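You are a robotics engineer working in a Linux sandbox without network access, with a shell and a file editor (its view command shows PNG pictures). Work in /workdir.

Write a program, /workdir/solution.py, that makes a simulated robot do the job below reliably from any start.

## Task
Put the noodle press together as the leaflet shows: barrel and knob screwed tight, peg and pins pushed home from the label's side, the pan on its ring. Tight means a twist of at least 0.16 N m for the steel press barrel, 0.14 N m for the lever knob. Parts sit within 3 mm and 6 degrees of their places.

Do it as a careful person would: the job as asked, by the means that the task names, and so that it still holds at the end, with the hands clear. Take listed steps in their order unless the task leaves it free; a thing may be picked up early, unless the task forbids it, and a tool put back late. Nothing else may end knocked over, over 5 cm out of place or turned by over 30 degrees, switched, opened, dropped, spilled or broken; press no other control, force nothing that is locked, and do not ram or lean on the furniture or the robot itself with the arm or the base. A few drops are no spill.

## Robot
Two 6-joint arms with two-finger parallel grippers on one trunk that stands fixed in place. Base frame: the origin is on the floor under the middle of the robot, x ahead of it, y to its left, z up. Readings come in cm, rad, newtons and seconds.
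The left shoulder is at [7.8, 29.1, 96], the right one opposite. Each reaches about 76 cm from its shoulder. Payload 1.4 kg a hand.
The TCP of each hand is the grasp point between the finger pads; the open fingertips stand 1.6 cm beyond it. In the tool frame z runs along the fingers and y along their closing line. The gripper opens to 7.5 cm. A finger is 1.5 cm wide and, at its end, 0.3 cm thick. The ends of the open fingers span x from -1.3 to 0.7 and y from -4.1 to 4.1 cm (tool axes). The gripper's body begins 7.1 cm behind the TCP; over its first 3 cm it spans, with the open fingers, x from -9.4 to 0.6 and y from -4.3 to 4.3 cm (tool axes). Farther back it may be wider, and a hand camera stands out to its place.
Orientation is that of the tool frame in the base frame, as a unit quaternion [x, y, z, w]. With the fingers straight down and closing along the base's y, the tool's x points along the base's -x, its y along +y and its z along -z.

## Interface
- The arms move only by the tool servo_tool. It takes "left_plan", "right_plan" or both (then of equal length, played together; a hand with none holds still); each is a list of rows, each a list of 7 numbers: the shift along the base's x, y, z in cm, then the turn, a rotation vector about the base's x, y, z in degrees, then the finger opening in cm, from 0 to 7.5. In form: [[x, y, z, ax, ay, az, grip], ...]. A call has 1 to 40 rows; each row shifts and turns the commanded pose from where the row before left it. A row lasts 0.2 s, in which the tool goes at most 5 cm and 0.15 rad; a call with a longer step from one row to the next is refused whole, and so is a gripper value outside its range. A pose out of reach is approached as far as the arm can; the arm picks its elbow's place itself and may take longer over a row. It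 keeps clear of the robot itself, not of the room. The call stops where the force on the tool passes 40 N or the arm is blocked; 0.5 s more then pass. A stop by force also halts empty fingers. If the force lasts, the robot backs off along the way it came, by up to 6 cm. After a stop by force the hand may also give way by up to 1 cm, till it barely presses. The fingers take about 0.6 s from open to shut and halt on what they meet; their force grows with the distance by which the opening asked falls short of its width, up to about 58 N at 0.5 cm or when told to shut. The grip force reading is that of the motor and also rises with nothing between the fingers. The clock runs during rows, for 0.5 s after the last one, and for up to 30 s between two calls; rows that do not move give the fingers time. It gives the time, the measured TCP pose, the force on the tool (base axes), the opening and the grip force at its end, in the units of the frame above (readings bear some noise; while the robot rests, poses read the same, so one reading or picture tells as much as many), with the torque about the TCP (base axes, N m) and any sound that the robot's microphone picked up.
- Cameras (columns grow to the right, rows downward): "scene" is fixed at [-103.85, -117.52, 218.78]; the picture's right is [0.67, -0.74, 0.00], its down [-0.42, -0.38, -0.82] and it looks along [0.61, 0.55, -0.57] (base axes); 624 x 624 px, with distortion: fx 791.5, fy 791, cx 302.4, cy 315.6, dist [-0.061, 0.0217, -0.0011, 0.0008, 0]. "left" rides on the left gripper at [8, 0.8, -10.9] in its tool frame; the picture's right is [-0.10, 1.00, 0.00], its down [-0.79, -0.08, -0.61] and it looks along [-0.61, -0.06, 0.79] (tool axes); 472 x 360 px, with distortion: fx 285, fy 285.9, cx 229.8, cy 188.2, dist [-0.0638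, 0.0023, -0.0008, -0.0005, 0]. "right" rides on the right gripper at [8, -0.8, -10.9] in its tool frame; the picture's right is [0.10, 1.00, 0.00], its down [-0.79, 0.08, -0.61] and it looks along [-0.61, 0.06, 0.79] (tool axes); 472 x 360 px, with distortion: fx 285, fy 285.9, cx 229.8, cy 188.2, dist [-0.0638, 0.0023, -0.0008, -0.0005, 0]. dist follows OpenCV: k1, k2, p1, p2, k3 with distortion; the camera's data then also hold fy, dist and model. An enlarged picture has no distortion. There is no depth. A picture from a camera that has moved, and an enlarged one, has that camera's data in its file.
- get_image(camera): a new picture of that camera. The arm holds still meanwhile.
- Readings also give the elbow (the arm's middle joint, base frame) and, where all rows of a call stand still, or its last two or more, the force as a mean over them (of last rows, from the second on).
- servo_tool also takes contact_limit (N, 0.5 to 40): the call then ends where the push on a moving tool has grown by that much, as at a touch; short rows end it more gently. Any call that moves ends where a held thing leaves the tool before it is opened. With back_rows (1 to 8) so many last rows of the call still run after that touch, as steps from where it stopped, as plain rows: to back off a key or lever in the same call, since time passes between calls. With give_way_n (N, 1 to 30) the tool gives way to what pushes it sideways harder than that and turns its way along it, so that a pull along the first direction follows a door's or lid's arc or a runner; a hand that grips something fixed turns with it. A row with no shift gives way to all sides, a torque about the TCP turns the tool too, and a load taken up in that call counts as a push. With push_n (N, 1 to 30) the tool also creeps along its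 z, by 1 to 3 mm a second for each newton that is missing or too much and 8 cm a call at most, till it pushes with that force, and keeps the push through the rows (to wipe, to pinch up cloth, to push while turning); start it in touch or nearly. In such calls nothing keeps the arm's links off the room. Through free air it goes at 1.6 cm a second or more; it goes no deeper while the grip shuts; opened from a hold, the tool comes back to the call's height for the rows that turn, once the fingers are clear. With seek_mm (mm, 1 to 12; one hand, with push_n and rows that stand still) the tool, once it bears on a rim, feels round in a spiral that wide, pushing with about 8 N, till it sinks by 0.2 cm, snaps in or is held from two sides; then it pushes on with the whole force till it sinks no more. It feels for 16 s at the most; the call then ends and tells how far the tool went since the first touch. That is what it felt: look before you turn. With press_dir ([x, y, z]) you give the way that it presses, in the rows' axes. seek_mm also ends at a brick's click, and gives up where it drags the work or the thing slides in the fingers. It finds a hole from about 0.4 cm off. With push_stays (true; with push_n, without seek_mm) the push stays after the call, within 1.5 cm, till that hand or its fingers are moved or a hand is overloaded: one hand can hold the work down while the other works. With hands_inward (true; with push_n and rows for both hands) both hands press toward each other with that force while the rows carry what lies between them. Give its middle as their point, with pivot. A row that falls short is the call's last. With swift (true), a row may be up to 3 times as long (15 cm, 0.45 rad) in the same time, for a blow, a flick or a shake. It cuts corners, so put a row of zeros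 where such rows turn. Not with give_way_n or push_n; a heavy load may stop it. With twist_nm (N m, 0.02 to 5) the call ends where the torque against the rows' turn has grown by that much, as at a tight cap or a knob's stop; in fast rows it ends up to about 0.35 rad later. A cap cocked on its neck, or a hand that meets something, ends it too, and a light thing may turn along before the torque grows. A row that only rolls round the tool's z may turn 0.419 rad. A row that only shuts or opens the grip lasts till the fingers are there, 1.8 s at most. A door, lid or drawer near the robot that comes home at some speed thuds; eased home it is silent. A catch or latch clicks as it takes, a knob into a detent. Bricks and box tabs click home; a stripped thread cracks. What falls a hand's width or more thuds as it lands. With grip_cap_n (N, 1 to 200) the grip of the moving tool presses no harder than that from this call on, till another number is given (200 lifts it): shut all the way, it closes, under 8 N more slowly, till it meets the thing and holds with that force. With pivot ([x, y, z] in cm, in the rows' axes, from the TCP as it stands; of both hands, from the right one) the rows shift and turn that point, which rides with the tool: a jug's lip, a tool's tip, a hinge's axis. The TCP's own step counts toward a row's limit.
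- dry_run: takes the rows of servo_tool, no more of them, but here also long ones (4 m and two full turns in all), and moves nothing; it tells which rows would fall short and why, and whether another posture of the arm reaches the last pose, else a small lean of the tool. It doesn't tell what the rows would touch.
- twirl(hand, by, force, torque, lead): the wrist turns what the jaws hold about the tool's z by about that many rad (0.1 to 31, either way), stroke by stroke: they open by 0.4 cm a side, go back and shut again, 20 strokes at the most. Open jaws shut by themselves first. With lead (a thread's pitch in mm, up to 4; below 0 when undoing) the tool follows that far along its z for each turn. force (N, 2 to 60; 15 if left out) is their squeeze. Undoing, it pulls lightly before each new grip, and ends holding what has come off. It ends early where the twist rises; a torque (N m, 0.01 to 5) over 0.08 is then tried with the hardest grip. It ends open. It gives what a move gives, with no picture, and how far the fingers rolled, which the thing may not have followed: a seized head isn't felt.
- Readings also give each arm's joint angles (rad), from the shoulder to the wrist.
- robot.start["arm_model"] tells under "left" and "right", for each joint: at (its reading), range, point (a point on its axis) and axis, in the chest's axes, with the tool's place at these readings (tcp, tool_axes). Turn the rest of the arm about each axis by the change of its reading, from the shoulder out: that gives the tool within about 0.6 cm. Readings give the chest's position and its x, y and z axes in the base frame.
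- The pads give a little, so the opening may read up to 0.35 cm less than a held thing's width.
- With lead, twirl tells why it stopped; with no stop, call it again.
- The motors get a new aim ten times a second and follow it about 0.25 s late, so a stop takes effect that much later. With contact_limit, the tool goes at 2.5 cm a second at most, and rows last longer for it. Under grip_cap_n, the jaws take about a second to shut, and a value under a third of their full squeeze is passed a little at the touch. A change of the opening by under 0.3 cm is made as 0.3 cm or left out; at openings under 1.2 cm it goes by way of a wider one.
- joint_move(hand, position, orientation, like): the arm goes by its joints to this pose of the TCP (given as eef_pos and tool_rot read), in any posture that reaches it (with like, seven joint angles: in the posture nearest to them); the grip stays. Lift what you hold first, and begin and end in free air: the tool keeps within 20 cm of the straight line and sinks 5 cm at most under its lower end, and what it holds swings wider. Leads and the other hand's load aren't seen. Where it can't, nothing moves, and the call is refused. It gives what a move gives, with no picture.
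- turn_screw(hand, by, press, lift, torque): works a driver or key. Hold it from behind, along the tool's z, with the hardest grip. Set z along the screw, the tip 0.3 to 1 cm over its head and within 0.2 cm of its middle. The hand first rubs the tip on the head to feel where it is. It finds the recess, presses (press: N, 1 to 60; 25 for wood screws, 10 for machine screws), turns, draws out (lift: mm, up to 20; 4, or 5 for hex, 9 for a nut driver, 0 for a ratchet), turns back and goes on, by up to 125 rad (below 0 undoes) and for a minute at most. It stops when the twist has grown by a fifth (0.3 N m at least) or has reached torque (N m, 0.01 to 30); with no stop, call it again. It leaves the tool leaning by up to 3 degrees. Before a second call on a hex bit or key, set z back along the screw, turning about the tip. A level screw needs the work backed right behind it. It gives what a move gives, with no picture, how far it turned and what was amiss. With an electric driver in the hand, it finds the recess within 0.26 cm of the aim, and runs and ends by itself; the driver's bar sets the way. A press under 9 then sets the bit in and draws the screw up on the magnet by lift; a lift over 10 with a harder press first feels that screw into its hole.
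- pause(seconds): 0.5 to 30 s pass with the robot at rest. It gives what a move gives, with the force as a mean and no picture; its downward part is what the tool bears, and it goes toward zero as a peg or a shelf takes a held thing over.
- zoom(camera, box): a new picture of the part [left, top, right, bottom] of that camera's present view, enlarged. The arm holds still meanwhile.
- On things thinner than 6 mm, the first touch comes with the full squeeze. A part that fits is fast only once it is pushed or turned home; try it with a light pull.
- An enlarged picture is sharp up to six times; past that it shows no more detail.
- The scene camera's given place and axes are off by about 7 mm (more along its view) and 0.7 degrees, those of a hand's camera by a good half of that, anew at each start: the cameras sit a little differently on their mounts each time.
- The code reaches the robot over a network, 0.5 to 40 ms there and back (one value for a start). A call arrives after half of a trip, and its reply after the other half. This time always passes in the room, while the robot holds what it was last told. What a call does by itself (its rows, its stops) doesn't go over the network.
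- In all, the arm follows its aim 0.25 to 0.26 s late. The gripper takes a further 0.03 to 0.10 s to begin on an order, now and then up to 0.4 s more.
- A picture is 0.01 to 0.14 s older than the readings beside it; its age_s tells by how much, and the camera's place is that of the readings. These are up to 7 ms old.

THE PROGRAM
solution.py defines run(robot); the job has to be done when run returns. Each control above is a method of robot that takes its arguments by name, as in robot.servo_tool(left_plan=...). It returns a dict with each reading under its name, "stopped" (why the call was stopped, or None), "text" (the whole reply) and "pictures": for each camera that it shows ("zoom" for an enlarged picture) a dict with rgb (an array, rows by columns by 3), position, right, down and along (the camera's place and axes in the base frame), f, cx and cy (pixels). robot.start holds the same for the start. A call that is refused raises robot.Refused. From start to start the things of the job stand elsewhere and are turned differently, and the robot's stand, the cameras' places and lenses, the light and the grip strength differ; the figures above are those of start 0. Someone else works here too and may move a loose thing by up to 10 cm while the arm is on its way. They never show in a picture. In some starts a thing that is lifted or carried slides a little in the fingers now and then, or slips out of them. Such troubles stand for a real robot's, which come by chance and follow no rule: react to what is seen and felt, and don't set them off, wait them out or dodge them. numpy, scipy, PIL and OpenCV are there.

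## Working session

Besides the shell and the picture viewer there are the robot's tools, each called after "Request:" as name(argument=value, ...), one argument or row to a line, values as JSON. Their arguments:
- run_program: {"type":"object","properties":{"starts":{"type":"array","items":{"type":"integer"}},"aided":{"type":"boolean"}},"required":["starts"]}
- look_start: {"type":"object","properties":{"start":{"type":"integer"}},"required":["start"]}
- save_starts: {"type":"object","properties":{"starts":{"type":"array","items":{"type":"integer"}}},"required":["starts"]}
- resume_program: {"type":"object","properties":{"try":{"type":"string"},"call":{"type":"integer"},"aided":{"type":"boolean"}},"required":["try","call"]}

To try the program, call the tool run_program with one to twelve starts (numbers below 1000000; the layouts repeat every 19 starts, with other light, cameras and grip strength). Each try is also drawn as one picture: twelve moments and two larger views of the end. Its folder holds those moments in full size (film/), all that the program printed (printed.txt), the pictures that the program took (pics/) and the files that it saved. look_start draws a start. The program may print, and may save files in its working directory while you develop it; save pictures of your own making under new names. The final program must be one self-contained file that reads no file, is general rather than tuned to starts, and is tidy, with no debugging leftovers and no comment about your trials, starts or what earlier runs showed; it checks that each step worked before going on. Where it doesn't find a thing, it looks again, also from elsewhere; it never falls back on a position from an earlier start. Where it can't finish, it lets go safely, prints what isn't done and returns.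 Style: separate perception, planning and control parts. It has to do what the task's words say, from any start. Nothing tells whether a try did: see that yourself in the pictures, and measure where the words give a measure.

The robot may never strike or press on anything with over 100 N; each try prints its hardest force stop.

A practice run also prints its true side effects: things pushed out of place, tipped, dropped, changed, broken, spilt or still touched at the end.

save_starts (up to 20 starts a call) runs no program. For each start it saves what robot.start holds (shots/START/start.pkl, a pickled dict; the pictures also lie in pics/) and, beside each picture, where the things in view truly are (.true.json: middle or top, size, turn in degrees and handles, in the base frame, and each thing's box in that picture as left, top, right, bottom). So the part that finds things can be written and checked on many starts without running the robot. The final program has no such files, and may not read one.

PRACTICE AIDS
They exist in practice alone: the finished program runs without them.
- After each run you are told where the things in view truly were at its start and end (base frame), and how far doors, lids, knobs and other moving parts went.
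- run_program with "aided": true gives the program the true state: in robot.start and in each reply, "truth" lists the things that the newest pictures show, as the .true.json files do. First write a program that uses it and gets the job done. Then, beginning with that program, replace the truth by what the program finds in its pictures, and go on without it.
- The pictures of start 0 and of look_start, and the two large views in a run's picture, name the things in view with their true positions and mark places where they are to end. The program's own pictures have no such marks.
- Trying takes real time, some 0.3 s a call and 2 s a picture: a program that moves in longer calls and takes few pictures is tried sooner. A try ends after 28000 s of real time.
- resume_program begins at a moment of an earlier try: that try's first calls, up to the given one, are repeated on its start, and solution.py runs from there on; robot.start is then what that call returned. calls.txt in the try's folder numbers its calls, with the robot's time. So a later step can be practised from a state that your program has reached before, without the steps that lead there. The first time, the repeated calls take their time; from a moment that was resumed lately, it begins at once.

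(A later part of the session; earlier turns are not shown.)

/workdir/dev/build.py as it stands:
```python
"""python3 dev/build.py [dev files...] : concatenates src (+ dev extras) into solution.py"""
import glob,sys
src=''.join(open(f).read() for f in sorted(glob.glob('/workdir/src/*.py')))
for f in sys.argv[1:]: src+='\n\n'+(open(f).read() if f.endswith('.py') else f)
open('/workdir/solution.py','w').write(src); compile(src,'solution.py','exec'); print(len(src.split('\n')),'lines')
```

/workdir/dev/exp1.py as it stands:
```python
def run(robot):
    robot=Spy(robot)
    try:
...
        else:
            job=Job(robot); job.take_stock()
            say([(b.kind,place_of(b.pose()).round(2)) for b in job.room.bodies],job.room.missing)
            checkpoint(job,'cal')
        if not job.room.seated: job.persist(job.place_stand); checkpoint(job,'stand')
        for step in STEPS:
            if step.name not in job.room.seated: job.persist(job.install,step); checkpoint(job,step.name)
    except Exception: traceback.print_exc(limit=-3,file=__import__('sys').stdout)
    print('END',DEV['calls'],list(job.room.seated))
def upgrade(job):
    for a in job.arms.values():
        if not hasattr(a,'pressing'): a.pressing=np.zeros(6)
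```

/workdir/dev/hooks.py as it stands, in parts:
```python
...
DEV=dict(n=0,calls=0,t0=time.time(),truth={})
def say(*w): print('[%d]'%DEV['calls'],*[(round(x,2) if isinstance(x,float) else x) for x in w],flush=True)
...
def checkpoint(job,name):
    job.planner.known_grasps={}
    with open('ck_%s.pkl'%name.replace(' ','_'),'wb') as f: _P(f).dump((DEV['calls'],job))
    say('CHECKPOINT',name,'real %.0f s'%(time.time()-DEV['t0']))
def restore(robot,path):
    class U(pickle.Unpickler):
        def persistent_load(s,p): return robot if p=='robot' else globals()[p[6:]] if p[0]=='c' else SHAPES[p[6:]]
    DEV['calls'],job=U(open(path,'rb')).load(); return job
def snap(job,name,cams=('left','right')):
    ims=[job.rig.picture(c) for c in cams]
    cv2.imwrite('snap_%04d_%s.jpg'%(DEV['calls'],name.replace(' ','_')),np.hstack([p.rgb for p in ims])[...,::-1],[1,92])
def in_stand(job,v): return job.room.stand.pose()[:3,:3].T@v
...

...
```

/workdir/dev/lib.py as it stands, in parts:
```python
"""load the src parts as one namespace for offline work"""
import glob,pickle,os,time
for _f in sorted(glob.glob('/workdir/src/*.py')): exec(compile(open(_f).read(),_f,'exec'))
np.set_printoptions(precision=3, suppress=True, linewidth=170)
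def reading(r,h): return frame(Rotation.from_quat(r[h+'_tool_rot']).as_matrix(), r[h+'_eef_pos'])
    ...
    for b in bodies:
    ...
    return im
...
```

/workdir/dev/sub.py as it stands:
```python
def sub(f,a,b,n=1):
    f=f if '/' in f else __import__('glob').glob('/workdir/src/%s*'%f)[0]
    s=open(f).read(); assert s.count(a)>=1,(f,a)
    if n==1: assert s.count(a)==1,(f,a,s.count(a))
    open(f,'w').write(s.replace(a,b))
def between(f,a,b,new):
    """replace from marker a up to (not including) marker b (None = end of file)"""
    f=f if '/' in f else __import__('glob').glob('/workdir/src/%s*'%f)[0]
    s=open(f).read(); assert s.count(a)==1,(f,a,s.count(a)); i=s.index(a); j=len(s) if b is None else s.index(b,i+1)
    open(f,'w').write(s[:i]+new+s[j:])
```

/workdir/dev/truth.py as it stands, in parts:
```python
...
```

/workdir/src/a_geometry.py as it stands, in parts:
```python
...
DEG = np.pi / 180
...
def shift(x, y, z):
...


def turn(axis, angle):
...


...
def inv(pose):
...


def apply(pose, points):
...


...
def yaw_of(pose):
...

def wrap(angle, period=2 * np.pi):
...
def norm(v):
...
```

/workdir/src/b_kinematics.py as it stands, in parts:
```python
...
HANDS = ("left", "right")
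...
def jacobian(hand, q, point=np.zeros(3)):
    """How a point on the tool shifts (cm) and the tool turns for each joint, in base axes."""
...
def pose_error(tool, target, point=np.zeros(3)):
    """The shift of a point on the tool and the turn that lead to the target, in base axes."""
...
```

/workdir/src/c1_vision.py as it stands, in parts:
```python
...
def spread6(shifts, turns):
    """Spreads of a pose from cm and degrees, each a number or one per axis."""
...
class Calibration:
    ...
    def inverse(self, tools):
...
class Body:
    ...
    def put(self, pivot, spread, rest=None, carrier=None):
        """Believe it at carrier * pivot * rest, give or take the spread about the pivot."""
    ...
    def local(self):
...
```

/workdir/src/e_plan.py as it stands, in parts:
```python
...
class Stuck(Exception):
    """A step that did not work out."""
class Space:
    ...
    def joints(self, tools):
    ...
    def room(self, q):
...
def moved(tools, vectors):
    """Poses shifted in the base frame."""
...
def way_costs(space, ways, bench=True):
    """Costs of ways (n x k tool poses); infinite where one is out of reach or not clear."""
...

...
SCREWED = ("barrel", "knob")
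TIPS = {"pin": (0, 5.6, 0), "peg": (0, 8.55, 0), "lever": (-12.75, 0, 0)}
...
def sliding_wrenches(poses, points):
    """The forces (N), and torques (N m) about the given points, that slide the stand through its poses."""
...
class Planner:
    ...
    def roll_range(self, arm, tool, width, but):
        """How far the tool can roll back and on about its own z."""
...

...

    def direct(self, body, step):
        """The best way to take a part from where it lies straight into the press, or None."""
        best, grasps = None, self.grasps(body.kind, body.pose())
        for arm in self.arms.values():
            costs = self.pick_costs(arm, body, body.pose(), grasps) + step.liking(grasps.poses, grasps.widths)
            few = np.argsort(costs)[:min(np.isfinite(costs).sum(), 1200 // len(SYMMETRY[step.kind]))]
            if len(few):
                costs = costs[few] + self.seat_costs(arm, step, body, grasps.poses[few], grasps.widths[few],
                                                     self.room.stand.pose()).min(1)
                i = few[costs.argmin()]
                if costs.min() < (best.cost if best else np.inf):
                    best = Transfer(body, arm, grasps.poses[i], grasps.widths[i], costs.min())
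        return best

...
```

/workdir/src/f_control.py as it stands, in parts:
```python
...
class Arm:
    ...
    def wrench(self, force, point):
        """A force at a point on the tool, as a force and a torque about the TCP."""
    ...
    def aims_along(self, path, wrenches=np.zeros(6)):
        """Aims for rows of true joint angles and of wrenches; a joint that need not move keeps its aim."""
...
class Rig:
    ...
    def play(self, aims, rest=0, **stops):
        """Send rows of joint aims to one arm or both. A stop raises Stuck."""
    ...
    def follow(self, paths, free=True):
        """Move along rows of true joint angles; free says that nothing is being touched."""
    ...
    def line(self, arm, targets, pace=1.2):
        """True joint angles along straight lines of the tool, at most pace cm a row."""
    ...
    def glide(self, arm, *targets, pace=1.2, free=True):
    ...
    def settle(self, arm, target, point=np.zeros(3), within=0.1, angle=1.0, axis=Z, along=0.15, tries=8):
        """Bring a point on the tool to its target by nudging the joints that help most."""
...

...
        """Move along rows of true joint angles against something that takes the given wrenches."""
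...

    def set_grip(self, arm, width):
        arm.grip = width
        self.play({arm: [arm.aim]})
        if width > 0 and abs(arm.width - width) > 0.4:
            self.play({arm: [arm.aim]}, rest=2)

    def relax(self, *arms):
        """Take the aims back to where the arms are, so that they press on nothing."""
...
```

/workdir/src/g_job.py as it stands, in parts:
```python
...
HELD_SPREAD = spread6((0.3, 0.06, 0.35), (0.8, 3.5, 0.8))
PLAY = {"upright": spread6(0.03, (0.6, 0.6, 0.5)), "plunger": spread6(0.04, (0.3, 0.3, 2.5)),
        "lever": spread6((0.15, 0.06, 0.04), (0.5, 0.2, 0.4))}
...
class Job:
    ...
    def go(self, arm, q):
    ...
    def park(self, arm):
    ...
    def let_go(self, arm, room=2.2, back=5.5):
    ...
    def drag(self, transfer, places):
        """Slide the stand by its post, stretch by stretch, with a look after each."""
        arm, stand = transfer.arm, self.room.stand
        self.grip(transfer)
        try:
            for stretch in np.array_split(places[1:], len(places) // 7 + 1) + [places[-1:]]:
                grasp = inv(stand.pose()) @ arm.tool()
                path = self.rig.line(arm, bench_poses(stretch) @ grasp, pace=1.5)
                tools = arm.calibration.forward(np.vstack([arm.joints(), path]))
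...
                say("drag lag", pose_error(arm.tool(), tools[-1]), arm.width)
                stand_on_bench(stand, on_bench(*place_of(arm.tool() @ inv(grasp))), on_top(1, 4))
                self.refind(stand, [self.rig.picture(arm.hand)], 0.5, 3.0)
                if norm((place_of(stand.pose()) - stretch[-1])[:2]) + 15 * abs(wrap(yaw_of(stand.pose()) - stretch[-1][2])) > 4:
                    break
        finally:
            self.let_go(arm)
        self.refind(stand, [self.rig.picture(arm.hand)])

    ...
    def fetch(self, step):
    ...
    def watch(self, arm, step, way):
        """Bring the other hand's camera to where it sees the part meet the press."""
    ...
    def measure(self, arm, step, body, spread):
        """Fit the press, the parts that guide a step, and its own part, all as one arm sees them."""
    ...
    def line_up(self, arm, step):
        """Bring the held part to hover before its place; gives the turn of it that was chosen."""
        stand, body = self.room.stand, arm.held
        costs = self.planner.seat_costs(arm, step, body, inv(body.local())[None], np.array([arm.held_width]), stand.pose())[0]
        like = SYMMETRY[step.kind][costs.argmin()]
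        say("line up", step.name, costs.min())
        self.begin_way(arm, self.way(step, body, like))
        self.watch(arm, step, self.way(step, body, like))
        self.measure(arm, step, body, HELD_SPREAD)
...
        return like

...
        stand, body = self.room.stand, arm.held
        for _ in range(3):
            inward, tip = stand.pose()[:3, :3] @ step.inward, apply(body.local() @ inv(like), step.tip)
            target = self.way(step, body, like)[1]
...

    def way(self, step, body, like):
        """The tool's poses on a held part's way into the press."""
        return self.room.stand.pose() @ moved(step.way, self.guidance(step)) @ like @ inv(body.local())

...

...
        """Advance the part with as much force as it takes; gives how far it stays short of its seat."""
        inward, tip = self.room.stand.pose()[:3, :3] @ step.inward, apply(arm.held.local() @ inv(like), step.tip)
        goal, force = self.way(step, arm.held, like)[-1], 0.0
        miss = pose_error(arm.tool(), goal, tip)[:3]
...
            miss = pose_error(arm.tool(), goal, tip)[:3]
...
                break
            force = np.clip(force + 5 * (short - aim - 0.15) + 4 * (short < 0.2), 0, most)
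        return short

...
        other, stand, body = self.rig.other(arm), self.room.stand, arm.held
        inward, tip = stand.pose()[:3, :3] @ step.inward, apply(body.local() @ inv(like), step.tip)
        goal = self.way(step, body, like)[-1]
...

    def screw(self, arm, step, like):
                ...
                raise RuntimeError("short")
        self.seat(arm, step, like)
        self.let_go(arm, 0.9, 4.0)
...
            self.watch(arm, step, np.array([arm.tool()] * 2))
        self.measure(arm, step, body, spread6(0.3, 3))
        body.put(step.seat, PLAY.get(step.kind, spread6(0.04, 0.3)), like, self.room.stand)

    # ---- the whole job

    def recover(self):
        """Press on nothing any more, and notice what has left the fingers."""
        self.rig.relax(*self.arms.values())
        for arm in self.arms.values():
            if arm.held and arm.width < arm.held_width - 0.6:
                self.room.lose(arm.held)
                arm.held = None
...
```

```bash
cd /workdir
cat > /tmp/e1.py <<'EOF'
exec(open('/workdir/dev/sub.py').read())
between('g','    def enter(','    # ---- the whole job','''    def push_in(self, arm, step, like, most):
        """Advance the part with as much force as it takes; gives how far it stays short of its seat."""
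        inward, tip = self.room.stand.pose()[:3, :3] @ step.inward, apply(arm.held.local() @ inv(like), step.tip)
        goal, force = self.way(step, arm.held, like)[-1], 0.0
        miss = pose_error(arm.tool(), goal, tip)[:3]
        for _ in range(20):
            before = miss @ inward
            entered = before < step.depth - 0.4
            aim = max(before - 1.2 if entered else step.depth - 0.8, -0.25)
            target = moved(goal, -aim * inward) if entered else moved(arm.tool(), miss - aim * inward)
            self.rig.press({arm: (self.rig.line(arm, [target], 0.4), arm.wrench(force * inward, tip))})
            miss = pose_error(arm.tool(), goal, tip)[:3]
            short = miss @ inward
            say("push", round(force, 1), "at", in_stand(self, -miss), in_stand(self, pose_error(goal, arm.tool())[3:]) / DEG, "F", in_stand(self, arm.force))
            astray = short > step.depth - 0.4 and norm(np.cross(miss, inward)) > 0.25
            if before - short < 0.1 and (astray or force >= (most if short > 0.2 else min(most, 4))):
                break
            force = np.clip(force + 5 * (short - aim - 0.15) + 4 * (short < 0.2), 0, most)
        return short

    def drive_home(self, arm, step, like):
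        """Push a peg or pin home hard, while the other hand backs the press from its far side."""
        other, stand, body = self.rig.other(arm), self.room.stand, arm.held
        inward, tip = stand.pose()[:3, :3] @ step.inward, apply(body.local() @ inv(like), step.tip)
        goal = self.way(step, body, like)[-1]
        tool, touch = self.planner.backing(other, step, arm.calibration.inverse(np.array([arm.tool(), goal])))
        other.grip = STRADDLE
        self.go(other, other.calibration.inverse(moved(tool, 4.0 * inward)))
        self.rig.glide(other, moved(tool, 0.5 * inward), pace=0.8)
        self.rig.settle(other, moved(tool, 0.4 * inward), touch, within=0.2, angle=2.0, axis=inward, along=0.25, tries=3)
        snap(self, "backing")
        for force in (0, 5, 10, 15, 20, 25):
            self.rig.press({a: (self.rig.line(a, [pose], 0.3)[-1:].repeat(2, 0), a.wrench(sign * force * inward, point))
                            for a, pose, point, sign in ((arm, goal, tip, 1), (other, tool, touch, -1))})
            say("drive", force, "at", in_stand(self, pose_error(goal, arm.tool(), tip)[:3]), in_stand(self, pose_error(goal, arm.tool())[3:]) / DEG,
                "F", in_stand(self, arm.force), "back", in_stand(self, pose_error(tool, other.tool(), touch)[:3]), "F", in_stand(self, other.force))
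        snap(self, "driven")
        self.rig.relax(arm, other)
        self.rig.glide(other, moved(other.tool(), 4.0 * inward))

    def screw(self, arm, step, like):
        body = arm.held
        goal = self.way(step, body, like)[-1]
        seat, grasp = goal @ body.local(), inv(body.local())
        self.park(self.rig.other(arm))
        back, on = self.planner.roll_range(arm, goal, arm.held_width + 1.2, [body])
        say("range", back, on)

        def arc(a, b, height, pace=0.11):
            return arm.calibration.inverse(np.array([moved(seat @ turn(Z, -t) @ grasp, height * Z)
                                                     for t in np.linspace(a, b, int(abs(b - a) / pace) + 2)]))

        def rolled():
            return wrap(yaw_of(goal) - yaw_of(arm.tool()) - (back + on) / 2) + (back + on) / 2

        def log(n):
            e = pose_error(goal, arm.tool())
            say(n, 'at', e[:3], 'roll %.3f' % rolled(), 'F', arm.force, 'T', arm.torque, 'lag', (arm.aim - arm.read - arm.pressing - arm.bias) * 100, 'w', arm.width)

        self.rig.glide(arm, moved(goal, (step.depth - 0.3) * Z), pace=0.3, free=False)
        arm.weight = 0.0
        log("down")
        down = np.r_[-3 * Z, 0, 0, 0]
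        for k in range(14):
            height = (arm.tool() - goal)[2, 3]
            try:
                self.rig.press({arm: (arc(rolled(), on, height), down)}, twist_nm=0.25)
                log("stroke %d" % k)
            except Stuck as stop:
                log("stop %d" % k)
                if "left the tool" in str(stop):
                    raise
                if k > 0:
                    a = rolled()
                    for i in range(10):
                        self.rig.press({arm: (arc(a + 0.04 * i, a + 0.04 * i + 0.04, height)[1:], down)})
                        log("more %.2f" % (a + 0.04 * i + 0.04))
                    return
            self.rig.relax(arm)
            self.rig.set_grip(arm, arm.held_width + 1.2)
            self.rig.follow({arm: arc(rolled(), back, 0.3)})
            self.rig.set_grip(arm, 0.0)
            log("shut")

    def install(self, step):
        arm = next((a for a in self.arms.values() if a.held), None) or self.fetch(step)
        body, like = arm.held, self.line_up(arm, step)
        if step.kind in SCREWED:
            self.screw(arm, step, like)
        else:
            inward = self.room.stand.pose()[:3, :3] @ step.inward
            for _ in range(4):
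                short = self.push_in(arm, step, like, 12.0 if step.inward[2] else 0.0)
                say("inserted", step.name, "short by", short)
                if short < step.depth - 0.4:
                    break
                self.rig.glide(arm, moved(arm.tool(), -0.4 * inward), pace=0.3, free=False)
                self.aim(arm, step, like)
            if step.kind in ("pin", "peg"):
                self.measure(arm, step, body, 0.5 * HELD_SPREAD)
                say("pin at", in_stand(self, pose_error(self.way(step, body, like)[-1], arm.tool())[:3]))
                checkpoint(self, step.name + " loose")
                self.drive_home(arm, step, like)
            elif short > 0.4:
                raise RuntimeError("short")
        self.seat(arm, step, like)
        self.let_go(arm, 0.9, 4.0)
        if step.kind in SCREWED + ("pin", "peg"):
            self.watch(arm, step, np.array([arm.tool()] * 2))
        self.measure(arm, step, body, spread6(0.3, 3))
        body.put(step.seat, PLAY.get(step.kind, spread6(0.04, 0.3)), like, self.room.stand)

''')
sub('g','''        self.measure(arm, step, body, HELD_SPREAD)
        for _ in range(3):
''','''        self.measure(arm, step, body, HELD_SPREAD)
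        self.aim(arm, step, like)
        return like

    def aim(self, arm, step, like):
        stand, body = self.room.stand, arm.held
        for _ in range(3):
''')
sub('g','''                break
        return like

    def way(''','''                break

    def way(''')
sub('g','self.rig.press(arm, path, sliding_wrenches(tools @ inv(grasp), tools[:, :3, 3])[1:])','self.rig.press({arm: (path, sliding_wrenches(tools @ inv(grasp), tools[:, :3, 3])[1:])})')
between('f','    def press(','    def set_grip','''    def press(self, moves, **stops):
        """Move along rows of true joint angles against something that takes the given wrenches."""
        self.play({arm: arm.aims_along(path, wrenches) for arm, (path, wrenches) in moves.items()}, rest=1, **stops)

''')
sub('e','''    def direct(self, body, step):''','''    def backing(self, arm, step, other):
        """A tool pose with the fingertips on the far face, either side of a pin, and their point of touch."""
        stand, options = self.room.stand.pose(), []
        far = step.seat[:3, 3] * (1, -1, 1)
        for spin, tilt in itertools.product(np.arange(0, 360, 15) * DEG, np.arange(-50, 51, 10) * DEG):
            touch = np.array([0.8 * np.clip(-6 * tilt, -1, 1), 0, 1.6])
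            options.append((stand @ shift(*far) @ turn(Y, spin) @ turn(X, np.pi / 2) @ turn(Y, tilt) @ shift(*-touch), touch))
        tools, inward = np.array([tool for tool, _ in options]), stand[:3, :3] @ step.inward
        space = self.space(arm, STRADDLE, other=other)
        costs = way_costs(space, np.stack([moved(tools, d * inward) for d in (4.0, 2.0, 0.7)], 1))
        for i in np.flatnonzero(np.isfinite(costs)):
            arms = jacobian(arm.hand, space.joints(tools[i]), options[i][1])[:3].T @ inward
            costs[i] += 0.1 * norm(arms[3:])
        if not np.isfinite(costs.min()):
            raise Stuck("no room to back the press")
        return options[costs.argmin()]

    def direct(self, body, step):''')
sub('e','''SCREWED = (''','''STRADDLE = 1.6
SCREWED = (''')
sub('/workdir/dev/hooks.py','''    say('CHECKPOINT',name''','''    json.dump([DEV['calls'],DEV['last'].get('time'),[list(map(float,DEV['last'].get(h+'_eef_pos',[]))) for h in HANDS]],open('ck_%s.json'%name.replace(' ','_'),'w'))
    say('CHECKPOINT',name''')
open('/workdir/dev/hooks.py','a').write('''
def auto_restore(robot):
    """the newest checkpoint whose arms stand as robot.start has them"""
    for f in sorted(glob.glob('/workdir/runs/*/ck_*.pkl'),reverse=True):
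        if f.split('/')[3]<'017': break
        try: job=restore(robot,f)
        except Exception: continue
        if all(norm(job.arms[h].tool_read[:3,3]-robot.start[h+'_eef_pos'])<0.06 for h in HANDS): say('resumed',f); DEV['last']=robot.start; return job
    raise RuntimeError('no checkpoint')
''')
sub('/workdir/dev/hooks.py','''    json.dump([DEV['calls'],DEV['last'].get('time'),[list(map(float,DEV['last'].get(h+'_eef_pos',[]))) for h in HANDS]],open('ck_%s.json'%name.replace(' ','_'),'w'))
''','')
sub('/workdir/dev/exp1.py','if RESUME: job=restore(robot,RESUME); upgrade(job)',"if robot.start['time']>0: job=auto_restore(robot); upgrade(job)")
sub('/workdir/dev/exp1.py','RESUME=None\n','')
EOF
python3 /tmp/e1.py; python3 dev/build.py dev/hooks.py dev/exp1.py; python3 - <<'EOF'
exec(open('/workdir/dev/lib.py').read())
T=turn(X,np.pi/2)@turn(Y,0.5); print(T[:3,:3]); 
for x in (-.8,.8): print(x,apply(T,(x,0,1.6)))
EOF
```

```text
2472 lines
[[ 0.878  0.     0.479]
 [ 0.479  0.    -0.878]
 [-0.     1.     0.   ]]
-0.8 [ 0.065 -1.788  0.   ]
0.8 [ 1.469 -1.021  0.   ]
```

```bash
cd /workdir && wc -l src/* dev/* && ls runs | tail -20
```

```text
     286 src/a_geometry.py
     127 src/b_kinematics.py
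     402 src/c1_vision.py
     210 src/c2_finder.py
      79 src/d_room.py
     591 src/e_plan.py
     211 src/f_control.py
     465 src/g_job.py
      23 dev/base.py
      23 dev/base2.py
       5 dev/build.py
  685066 dev/cal.pkl
      16 dev/exp1.py
      32 dev/exp2.py
      36 dev/exp_k.py
      19 dev/exp_settle.py
      14 dev/exp_survey.py
      13 dev/exp_trunk.py
      32 dev/fake.py
      87 dev/geo.py
      80 dev/hooks.py
      44 dev/kin.py
   16524 dev/leaflet.png
      16 dev/lib.py
      18 dev/models0.py
      77 dev/shapefit.py
      10 dev/sub.py
      15 dev/truth.py
  704521 total
016_start20
016_start21
016_start22
016_start23
016_start24
016_start25
016_start26
016_start27
016_start28
016_start29
016_start30
017_start0
017_start1
017_start14
017_start3
017_start6
017_start7
018_start7
019_start7
020_start7
```

```bash
cd /workdir && cat src/a_geometry.py src/b_kinematics.py
```

```text
"""Assemble the noodle press with two soft arms.

Parts of this file: geometry and part models, kinematics, perception, planning, control, the job.
Lengths are in cm, angles in rad, poses are 4 x 4 matrices in the base frame.
"""
import itertools

import cv2
import numpy as np
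from scipy.spatial import ConvexHull, cKDTree
from scipy.spatial.transform import Rotation

# ======================================================================================
# Geometry
# ======================================================================================

BENCH = 74.0
X, Y, Z = np.eye(3)
DEG = np.pi / 180


def frame(rotation=None, origin=None):
    pose = np.eye(4)
    if rotation is not None:
        pose[:3, :3] = rotation
    if origin is not None:
        pose[:3, 3] = origin
    return pose


def shift(x, y, z):
    return frame(origin=(x, y, z))


def turn(axis, angle):
    return frame(cv2.Rodrigues(np.asarray(axis, float) * angle)[0])


def turns(axis, count):
    return np.array([turn(axis, 2 * np.pi * i / count) for i in range(count)])


def twist(v):
    """Pose from a shift and a rotation vector."""
    return frame(cv2.Rodrigues(np.array(v[3:], float))[0], v[:3])


def untwist(pose):
    return np.r_[pose[:3, 3], Rotation.from_matrix(pose[:3, :3]).as_rotvec()]


def inv(pose):
    return frame(pose[:3, :3].T, -pose[:3, :3].T @ pose[:3, 3])


def apply(pose, points):
    return np.asarray(points) @ pose[:3, :3].T + pose[:3, 3]


def on_bench(x, y, yaw):
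    return shift(x, y, BENCH) @ turn(Z, yaw)


def yaw_of(pose):
    return np.arctan2(pose[1, 0], pose[0, 0])


def wrap(angle, period=2 * np.pi):
    return (angle + period / 2) % period - period / 2


def blend(a, b, t):
    """The pose a share t of the way from a to b."""
    return a @ twist(t * untwist(inv(a) @ b))


def norm(v):
    return np.linalg.norm(v, axis=-1)


def unit(v):
    return v / norm(v)[..., None]


class Shape:
    """A thing as the edges that a camera can see and the convex solids that it fills."""

    STEP = 0.08

    def __init__(self):
        self.points, self.tangents = np.zeros((0, 3)), np.zeros((0, 3))
        self.cones, self.hulls, self.planes = [], [], []
        self.skin = np.zeros((0, 3))
        self.middle, self.radius = np.zeros(3), 0.0

    def _sample(self, a, b):
        length = norm(b - a)
        n = max(1, int(length / self.STEP) - 1)
        return a + np.outer((np.arange(n) + 1) / (n + 1), b - a), np.tile((b - a) / length, (n, 1))

    def _add(self, points, tangents):
        self.points = np.vstack([self.points, points])
        self.tangents = np.vstack([self.tangents, tangents])
        return self

    def line(self, *corners):
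        for a, b in zip(corners, corners[1:]):
            self._add(*self._sample(np.array(a, float), np.array(b, float)))
        return self

    def loop(self, corners):
        return self.line(*corners, corners[0])

    def ring(self, centre, radius, axis=2):
        a = np.linspace(0, 2 * np.pi, int(2 * np.pi * radius / self.STEP), endpoint=False)[:, None]
        u, v = np.eye(3)[(axis + 1) % 3], np.eye(3)[(axis + 2) % 3]
        return self._add(centre + radius * (np.cos(a) * u + np.sin(a) * v), np.cos(a) * v - np.sin(a) * u)

    def solid(self, corners):
        corners = np.array(corners, float)
        hull = ConvexHull(corners)
        self.hulls.append(corners[hull.vertices])
        self.planes.append(np.unique(np.round(hull.equations, 4), axis=0))
        skin = [self.skin, self.hulls[-1]]
        for a, b in corners[hull.simplices[:, :2]]:
            skin.append(np.linspace(a, b, 2 + int(norm(b - a) / 1.2)))
        skin = np.vstack(skin)
        self.skin = skin[np.sort(np.unique(np.floor(skin / 0.9 + 0.5), axis=0, return_index=True)[1])]
        every = np.vstack(self.hulls)
        self.middle = (every.min(0) + every.max(0)) / 2
        self.radius = norm(every - self.middle).max()
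        return self

    def prism(self, outline, low, high, axis=2, solid=True, edges=True):
        a, b = (np.insert(np.array(outline, float), axis, h, 1) for h in (low, high))
        if edges:
            self.loop(a).loop(b)
            for pair in zip(a, b):
                self.line(*pair)
        return self.solid(np.vstack([a, b])) if solid else self

    def box(self, x0, x1, y0, y1, z0, z1, **options):
        return self.prism(oblong(x0, x1, y0, y1), z0, z1, **options)

    def lathe(self, profile, rings, axis=2, at=(0, 0, 0)):
        """A round solid from (radius, height) pairs; rings names the pairs that show as edges."""
        at, e = np.array(at, float), np.eye(3)
        a = np.arange(12)[:, None] * np.pi / 6
        circle = np.cos(a) * e[(axis + 1) % 3] + np.sin(a) * e[(axis + 2) % 3]
        self.cones += [(at, e[axis], *p, *q) for p, q in zip(profile, profile[1:])]
        for i in rings:
            self.ring(at + e[axis] * profile[i][1], profile[i][0], axis)
        return self.solid(np.vstack([at + e[axis] * h + r * circle for r, h in profile]))

    def edges(self, eye):
        """Points and tangents of the sharp edges and of the outlines as seen from the eye."""
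        found = [(self.points, self.tangents)]
        for at, axis, r0, h0, r1, h1 in self.cones:
            height = (eye - at) @ axis
            out = eye - at - height * axis
            c = (r0 + (r1 - r0) / (h1 - h0) * (height - h0)) / max(norm(out), 1e-6)
            if abs(c) < 0.98:
                out = out / norm(out)
                side = np.sqrt(1 - c * c) * np.cross(axis, out)
                for u in (c * out + side, c * out - side):
                    found.append(self._sample(at + axis * h0 + r0 * u, at + axis * h1 + r1 * u))
        return np.vstack([f[0] for f in found]), np.vstack([f[1] for f in found])

    def hides(self, eye, points, grow):
        """Which points lie behind the solids (grown by a margin) as seen from the eye."""
        hidden = np.zeros(len(points), bool)
        for planes in self.planes:
            a = points @ planes[:, :3].T + planes[:, 3] - grow
            b = eye @ planes[:, :3].T + planes[:, 3] - grow
            t = a / np.where(a == b, 1e-9, a - b)
            enters, leaves = np.where(a > 0, t, 0).max(1), np.where(b > 0, t, 1).min(1)
            hidden |= ~((a > 0) & (b > 0)).any(1) & (enters < leaves)
        return hidden

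    def distance(self, points):
        """Signed distance to the solids; off a corner it comes out somewhat short."""
        return np.min([(points @ p[:, :3].T + p[:, 3]).max(-1) for p in self.planes], axis=0)


def oblong(x0, x1, y0, y1):
    return [(x0, y0), (x1, y0), (x1, y1), (x0, y1)]


def hexagon(across, x=0.0):
    a = np.arange(6) * np.pi / 3
    return across / np.sqrt(3) * np.c_[np.cos(a), np.sin(a)] + (x, 0)


def at_height(outline, z):
    return np.insert(np.array(outline, float), 2, z, 1)


# ======================================================================================
# Part models. Standing things have their origin under their middle; the peg and the pins
# lie along their y axis, tip ahead. The stand's post is at -x and its label at -y.
# ======================================================================================

def stand_shape():
    s = Shape().box(-15, 15, -7.5, 7.5, 0, 1.4).box(-14, 14, -4, 4, 7.15, 11.4)
    s.box(-11.5, -7.95, -0.9, 0.9, 11.4, 18.4).box(-11.5, -10.86, -0.9, 0.9, 18.4, 19.85)
    s.loop(at_height(hexagon(5.15, 4), 11.4))
    s.loop([(-5.45, -4, 7.7), (1.6, -4, 7.7), (1.6, -4, 10.55), (-5.45, -4, 10.55)])
    for side in (1, -1):
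        s.prism([(-6.15, 1.4), (6.15, 1.4), (4.05, 7.15), (-4.05, 7.15)], side * 10.38, side * 12.9, axis=0)
        s.loop(at_height(oblong(-11.53, -7.47, side * 0.97, side * 2.63), 11.4))
        s.ring((-9.5, side * 4, 9.9), 0.43, axis=1)
    return s


def upright_shape():
    s = Shape().box(-2, 2, -0.8, 0.8, 0.15, 15).box(-1.2, 1.2, -0.8, 0.8, 15, 16.85)
    for y, z in itertools.product((-0.8, 0.8), (1.5, 11.3)):
        s.ring((0, y, z), 0.43, axis=1)
    return s


def plunger_shape():
    s = Shape().lathe([(1.75, 0.1), (1.75, 7.5)], [0, 1])
    for side in (1, -1):
        s.box(-1.3, 1.3, side * 0.95, side * 1.75, 6.9, 10.1).ring((0, side * 1.75, 8.8), 0.43, axis=1)
    return s


def lever_shape():
    thick = [(10.5, 0), (-13.42, 0), (-14.05, 0.63), (-14.05, 1.97), (-13.42, 2.6), (2.75, 2.6), (10.5, 1.6)]
    s = Shape().prism(thick[1:] + [(14.05, 1.6), (14.05, 0)], -0.9, 0.9, axis=1, solid=False)
    s.prism(thick, -0.9, 0.9, axis=1, edges=False).box(10.5, 14.05, -0.9, 0.9, 0, 1.6, edges=False)
    s.lathe([(0.3, 1.6), (0.3, 2.55)], [1], at=(12.45, 0, 0))
    arc = np.linspace(-np.pi / 2, np.pi / 2, 6)
    for y in (-0.9, 0.9):
        s.ring((-12.75, y, 1.3), 0.43, axis=1)
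        s.loop([(0.77 + k * (0.3 + 0.43 * np.cos(a)), y, 1.3 + k * 0.43 * np.sin(a)) for k in (1, -1) for a in arc])
    return s


def head_shape():
    s = Shape().box(-2.1, 2.1, -3.8, 3.8, 0, 1.8)
    for side, z in itertools.product((1, -1), (0, 1.8)):
        s.loop(at_height(oblong(-1.35, 1.35, side * 0.85, side * 2.76), z))
    return s


def pin_shape(length, head):
    """Origin at the underside of the head."""
    tip = length - head
    s = Shape().lathe([(0.8, -head), (0.8, 0)], [0, 1], axis=1)
    return s.lathe([(0.4, 0), (0.4, tip - 0.55), (0.13, tip)], [2], axis=1)


def knob_shape():
    s = Shape().lathe([(0.9, 0), (0.9, 1.3)], [0])
    return s.lathe([(1.2, 1.4), (1.6, 1.77), (1.6, 3.0), (1.2, 3.35), (0.3, 3.5)], [1, 2])


def gripper_shape(width):
    """What the hand's own camera sees of the gripper, in the tool frame."""
    s = Shape().box(-9.4, 0.8, -5, 5, -8.5, -5.5, edges=False)
    levels = [(-0.9, 0.0, 0.35, 1.65), (-3.6, 0.0, 1.3, -1.0), (-9.4, 0.1, 3.2, -4.5), (-9.4, 0.1, 3.2, -6.6)]
    for side, part in itertools.product((1, -1), (levels[:2], levels[1:])):
        s.solid([(x, side * (width / 2 + y), z) for back, *ys, z in part for x in (back, 0.8) for y in ys])
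    return s


SHAPES = {
    "stand": stand_shape(),
    "die": Shape().prism(hexagon(4.8), 0.1, 1.65).lathe([(2.06, 1.7), (2.06, 2.5)], [0, 1]).ring((0, 0, 2.5), 1.77),
    "barrel": (Shape().lathe([(2.52, 0), (2.52, 0.8)], [0, 1]).lathe([(2.29, 0.9), (2.29, 5)], [1])
               .ring((0, 0, 5), 1.77)),
    "plunger": plunger_shape(),
    "upright": upright_shape(),
    "peg": pin_shape(10.2, 1.65),
    "lever": lever_shape(),
    "pin": pin_shape(7.4, 1.8),
    "head": head_shape(),
    "knob": knob_shape(),
    "pan": Shape().lathe([(4.3, 0), (4.9, 1.2), (5.2, 4)], [0, 2]).box(-0.7, 0.7, -12.2, -5.2, 2.6, 4),
    "rest": Shape().box(-7, 7, -2.2, 2.2, 0, 2),
    "block": Shape().box(-4, 4, -6, 6, 0, 2.6),
    "leaflet": (Shape().prism([(-9.65, 0), (9.65, 0), (3.75, 26.5)], -21, 21, axis=0, edges=False)
                .loop([(-21, -9.65, 0), (21, -9.65, 0), (21, 3.75, 26.5), (-21, 3.75, 26.5)])),
}


# ======================================================================================
# Kinematics
# ======================================================================================

HANDS = ("left", "right")
SIDE = {"left": 1.0, "right": -1.0}
JOINT_LOW = np.array([-2.583, -1.536, 0.035, -1.536, 0.035, -2.059])
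JOINT_HIGH = np.array([3.019, 2.059, 3.054, 1.536, 3.107, 2.059])
SHOULDER, UPPER_ARM, FOREARM, ELBOW_OFFSET, WRIST_LINK = 2.0, 26.4, 24.5, 6.0, 7.4
TOOL_AHEAD, TOOL_ASIDE = 16.63, 4.4


def arm_base(hand):
    return np.array([6.0, 30.0 * SIDE[hand], 96.0])


def linkage(hand, q):
    """Tool poses and the points of the arm (shoulder, elbow, wrist hinge, wrist) for joint angles."""
    q, side = np.asarray(q, float), SIDE[hand]
    swing = -side * q[..., 0]
    out = np.stack([np.cos(swing), np.sin(swing), 0 * swing], -1)
    across = np.stack([-np.sin(swing), np.cos(swing), 0 * swing], -1)
    pitch = np.cumsum(q[..., 1:4], -1)[..., None]
    ahead = out[..., None, :] * np.sin(pitch) + Z * np.cos(pitch)
    below = out[..., None, :] * np.cos(pitch) - Z * np.sin(pitch)
    shoulder = arm_base(hand) + SHOULDER * out
    elbow = shoulder + UPPER_ARM * ahead[..., 0, :]
    hinge = elbow + FOREARM * ahead[..., 1, :] - ELBOW_OFFSET * below[..., 1, :]
    wrist = hinge + WRIST_LINK * ahead[..., 2, :]
    sway, roll = q[..., 4:5], -side * q[..., 5:6]
    z = ahead[..., 2, :] * np.sin(sway) - side * across * np.cos(sway)
    x0 = below[..., 2, :]
    y0 = across * np.sin(sway) + side * ahead[..., 2, :] * np.cos(sway)
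    x, y = x0 * np.cos(roll) + y0 * np.sin(roll), y0 * np.cos(roll) - x0 * np.sin(roll)
    tool = np.zeros(q.shape[:-1] + (4, 4))
    tool[..., :3, :] = np.stack([x, y, z, wrist + TOOL_AHEAD * z + TOOL_ASIDE * x], -1)
    tool[..., 3, 3] = 1
    return tool, dict(shoulder=shoulder, elbow=elbow, hinge=hinge, wrist=wrist,
                      across=across, sway_axis=x0, elbow_back=-below[..., 1, :])


def forward(hand, q):
    return linkage(hand, q)[0]


def inverse(hand, tool):
    """Joint angles for tool poses; NaN where a pose is out of reach."""
    side = SIDE[hand]
    x, z, p = tool[..., :3, 0], tool[..., :3, 2], tool[..., :3, 3]
    wrist = p - TOOL_AHEAD * z - TOOL_ASIDE * x - arm_base(hand)
    swing = np.arctan2(wrist[..., 1], wrist[..., 0])
    c, s = np.cos(swing), np.sin(swing)
    pitch = (np.arctan2(z[..., 0] * c + z[..., 1] * s, z[..., 2]) + 0.5) % (2 * np.pi) - 0.5
    sway = np.arccos(np.clip(side * (z[..., 0] * s - z[..., 1] * c), -1, 1))
    out = np.hypot(wrist[..., 0], wrist[..., 1]) - SHOULDER - WRIST_LINK * np.sin(pitch)
    up = wrist[..., 2] - WRIST_LINK * np.cos(pitch)
    lower = np.hypot(FOREARM, ELBOW_OFFSET)
    k = (out ** 2 + up ** 2 - UPPER_ARM ** 2 - lower ** 2) / (2 * UPPER_ARM * lower)
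    bend = np.arccos(np.where(np.abs(k) < 1, k, np.nan))
    lift = np.arctan2(out, up) - np.arctan2(lower * np.sin(bend), UPPER_ARM + lower * np.cos(bend))
    elbow = bend + np.arctan2(ELBOW_OFFSET, FOREARM)
    x0 = np.stack([np.cos(pitch) * c, np.cos(pitch) * s, -np.sin(pitch)], -1)
    roll = -side * np.arctan2((np.cross(x0, x) * z).sum(-1), (x0 * x).sum(-1))
    return np.stack([-side * swing, lift, elbow, pitch - lift - elbow, sway, roll], -1)


def jacobian(hand, q, point=np.zeros(3)):
    """How a point on the tool shifts (cm) and the tool turns for each joint, in base axes."""
    tools = forward(hand, q + 1e-6 * np.eye(7, 6, -1))
    places, spins = tools[:, :3] @ np.r_[point, 1], tools[1:, :3, :3] @ tools[0, :3, :3].T
    return np.vstack([(places[1:] - places[0]).T, spins[:, 2, 1], spins[:, 0, 2], spins[:, 1, 0]]) * 1e6


def pose_error(tool, target, point=np.zeros(3)):
    """The shift of a point on the tool and the turn that lead to the target, in base axes."""
    spin = Rotation.from_matrix(target[:3, :3] @ tool[:3, :3].T).as_rotvec()
    return np.r_[apply(target, point) - apply(tool, point), spin]


def joint_room(q):
    """How far joint angles are from their ends, a stretched elbow and a folded wrist."""
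    low, high = np.maximum(JOINT_LOW, [-9, -9, 0.5, -9, 0.3, -9]), np.minimum(JOINT_HIGH, [9, 9, 9, 9, 2.84, 9])
    return np.nan_to_num(np.minimum(q - low, high - q), nan=-1.0).min(-1)


def joint_sag(hand, q):
    """How far the links bend beyond the motors' readings under the arm's own weight."""
    tool, at = linkage(hand, q)
    weights = [(12.0, (at["shoulder"] + at["elbow"]) / 2), (10.0, (at["elbow"] + at["hinge"]) / 2),
               (9.0, at["wrist"]), (7.0, tool[..., :3, :] @ np.array([-4, 0, -9, 1.0]))]
    joints = [(at["shoulder"], at["across"], 0.04), (at["elbow"], at["across"], 0.08), (at["hinge"], at["across"], 0.2),
              (at["wrist"], -SIDE[hand] * at["sway_axis"], 0.7)]
    sag = np.zeros(np.shape(q))
    for j, (point, axis, give) in enumerate(joints):
        lever = sum(w * (c - point) for w, c in weights[j:]) / 100
        sag[..., j + 1] = give * DEG * (lever[..., 0] * axis[..., 1] - lever[..., 1] * axis[..., 0])
    return sag


FINGER_BALLS = np.array([(x, r, z, r) for z, r, xs in [
    (1.42, 0.18, (-0.7, 0, 0.57)), (0.75, 0.27, (-1.35, -0.45, 0.48)), (0.0, 0.4, (-1.95, -0.8, 0.35)),
    (-1.0, 0.6, (-2.7, -1.3, 0.15)), (-2.2, 0.83, (-3.6, -1.9, -0.1)), (-3.5, 1.15, (-4.5, -2.5, -0.4)),
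    (-5.2, 1.45, (-8.0, -5.5, -3.0, -0.7))] for x in xs])
HAND_BALLS = np.array(
    [(x, y, -7.0, 1.5) for x in (-8.0, -4.4, -0.8) for y in (-3.8, -1.3, 1.3, 3.8)]
    + [(-4.4, 0, z, 3.1) for z in (-10, -13.5, -17)] + [(-8.2, 0, -9.5, 2.0)]
    + [(x, 0, -11.6, 1.0) for x in (0.5, 3, 5.5)] + [(8.7, 0, -11.6, 2.2)])


def hand_balls(width):
    """Balls (x, y, z, radius) that cover the gripper and its camera, in the tool frame."""
    finger = FINGER_BALLS + (0, width / 2, 0, 0)
    return np.vstack([finger, finger * (1, -1, 1, 1), HAND_BALLS])


def arm_balls(hand, q, riding):
    """Centres and radii of balls that cover the arm, after those that ride on the tool."""
    tool, at = linkage(hand, q)
    crank = at["elbow"] + ELBOW_OFFSET * at["elbow_back"]
    links = [(at["wrist"] - d * at["sway_axis"], 3.7) for d in (5.5, 8.5)] + [(at["hinge"], 4.8)]
    links += [(crank + t * (at["hinge"] - crank), 3.9) for t in (0.8, 0.6, 0.4, 0.2)] + [(crank, 5.0), (at["elbow"], 5.5)]
    links += [(at["shoulder"] + t * (at["elbow"] - at["shoulder"]), 4.5) for t in (0.75, 0.5, 0.25, 0.0)]
    carried = riding[:, :3] @ np.swapaxes(tool[..., :3, :3], -1, -2) + tool[..., None, :3, 3]
    return (np.concatenate([carried, np.stack([c for c, _ in links], -2)], -2),
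            np.r_[riding[:, 3], [r for _, r in links]])
```

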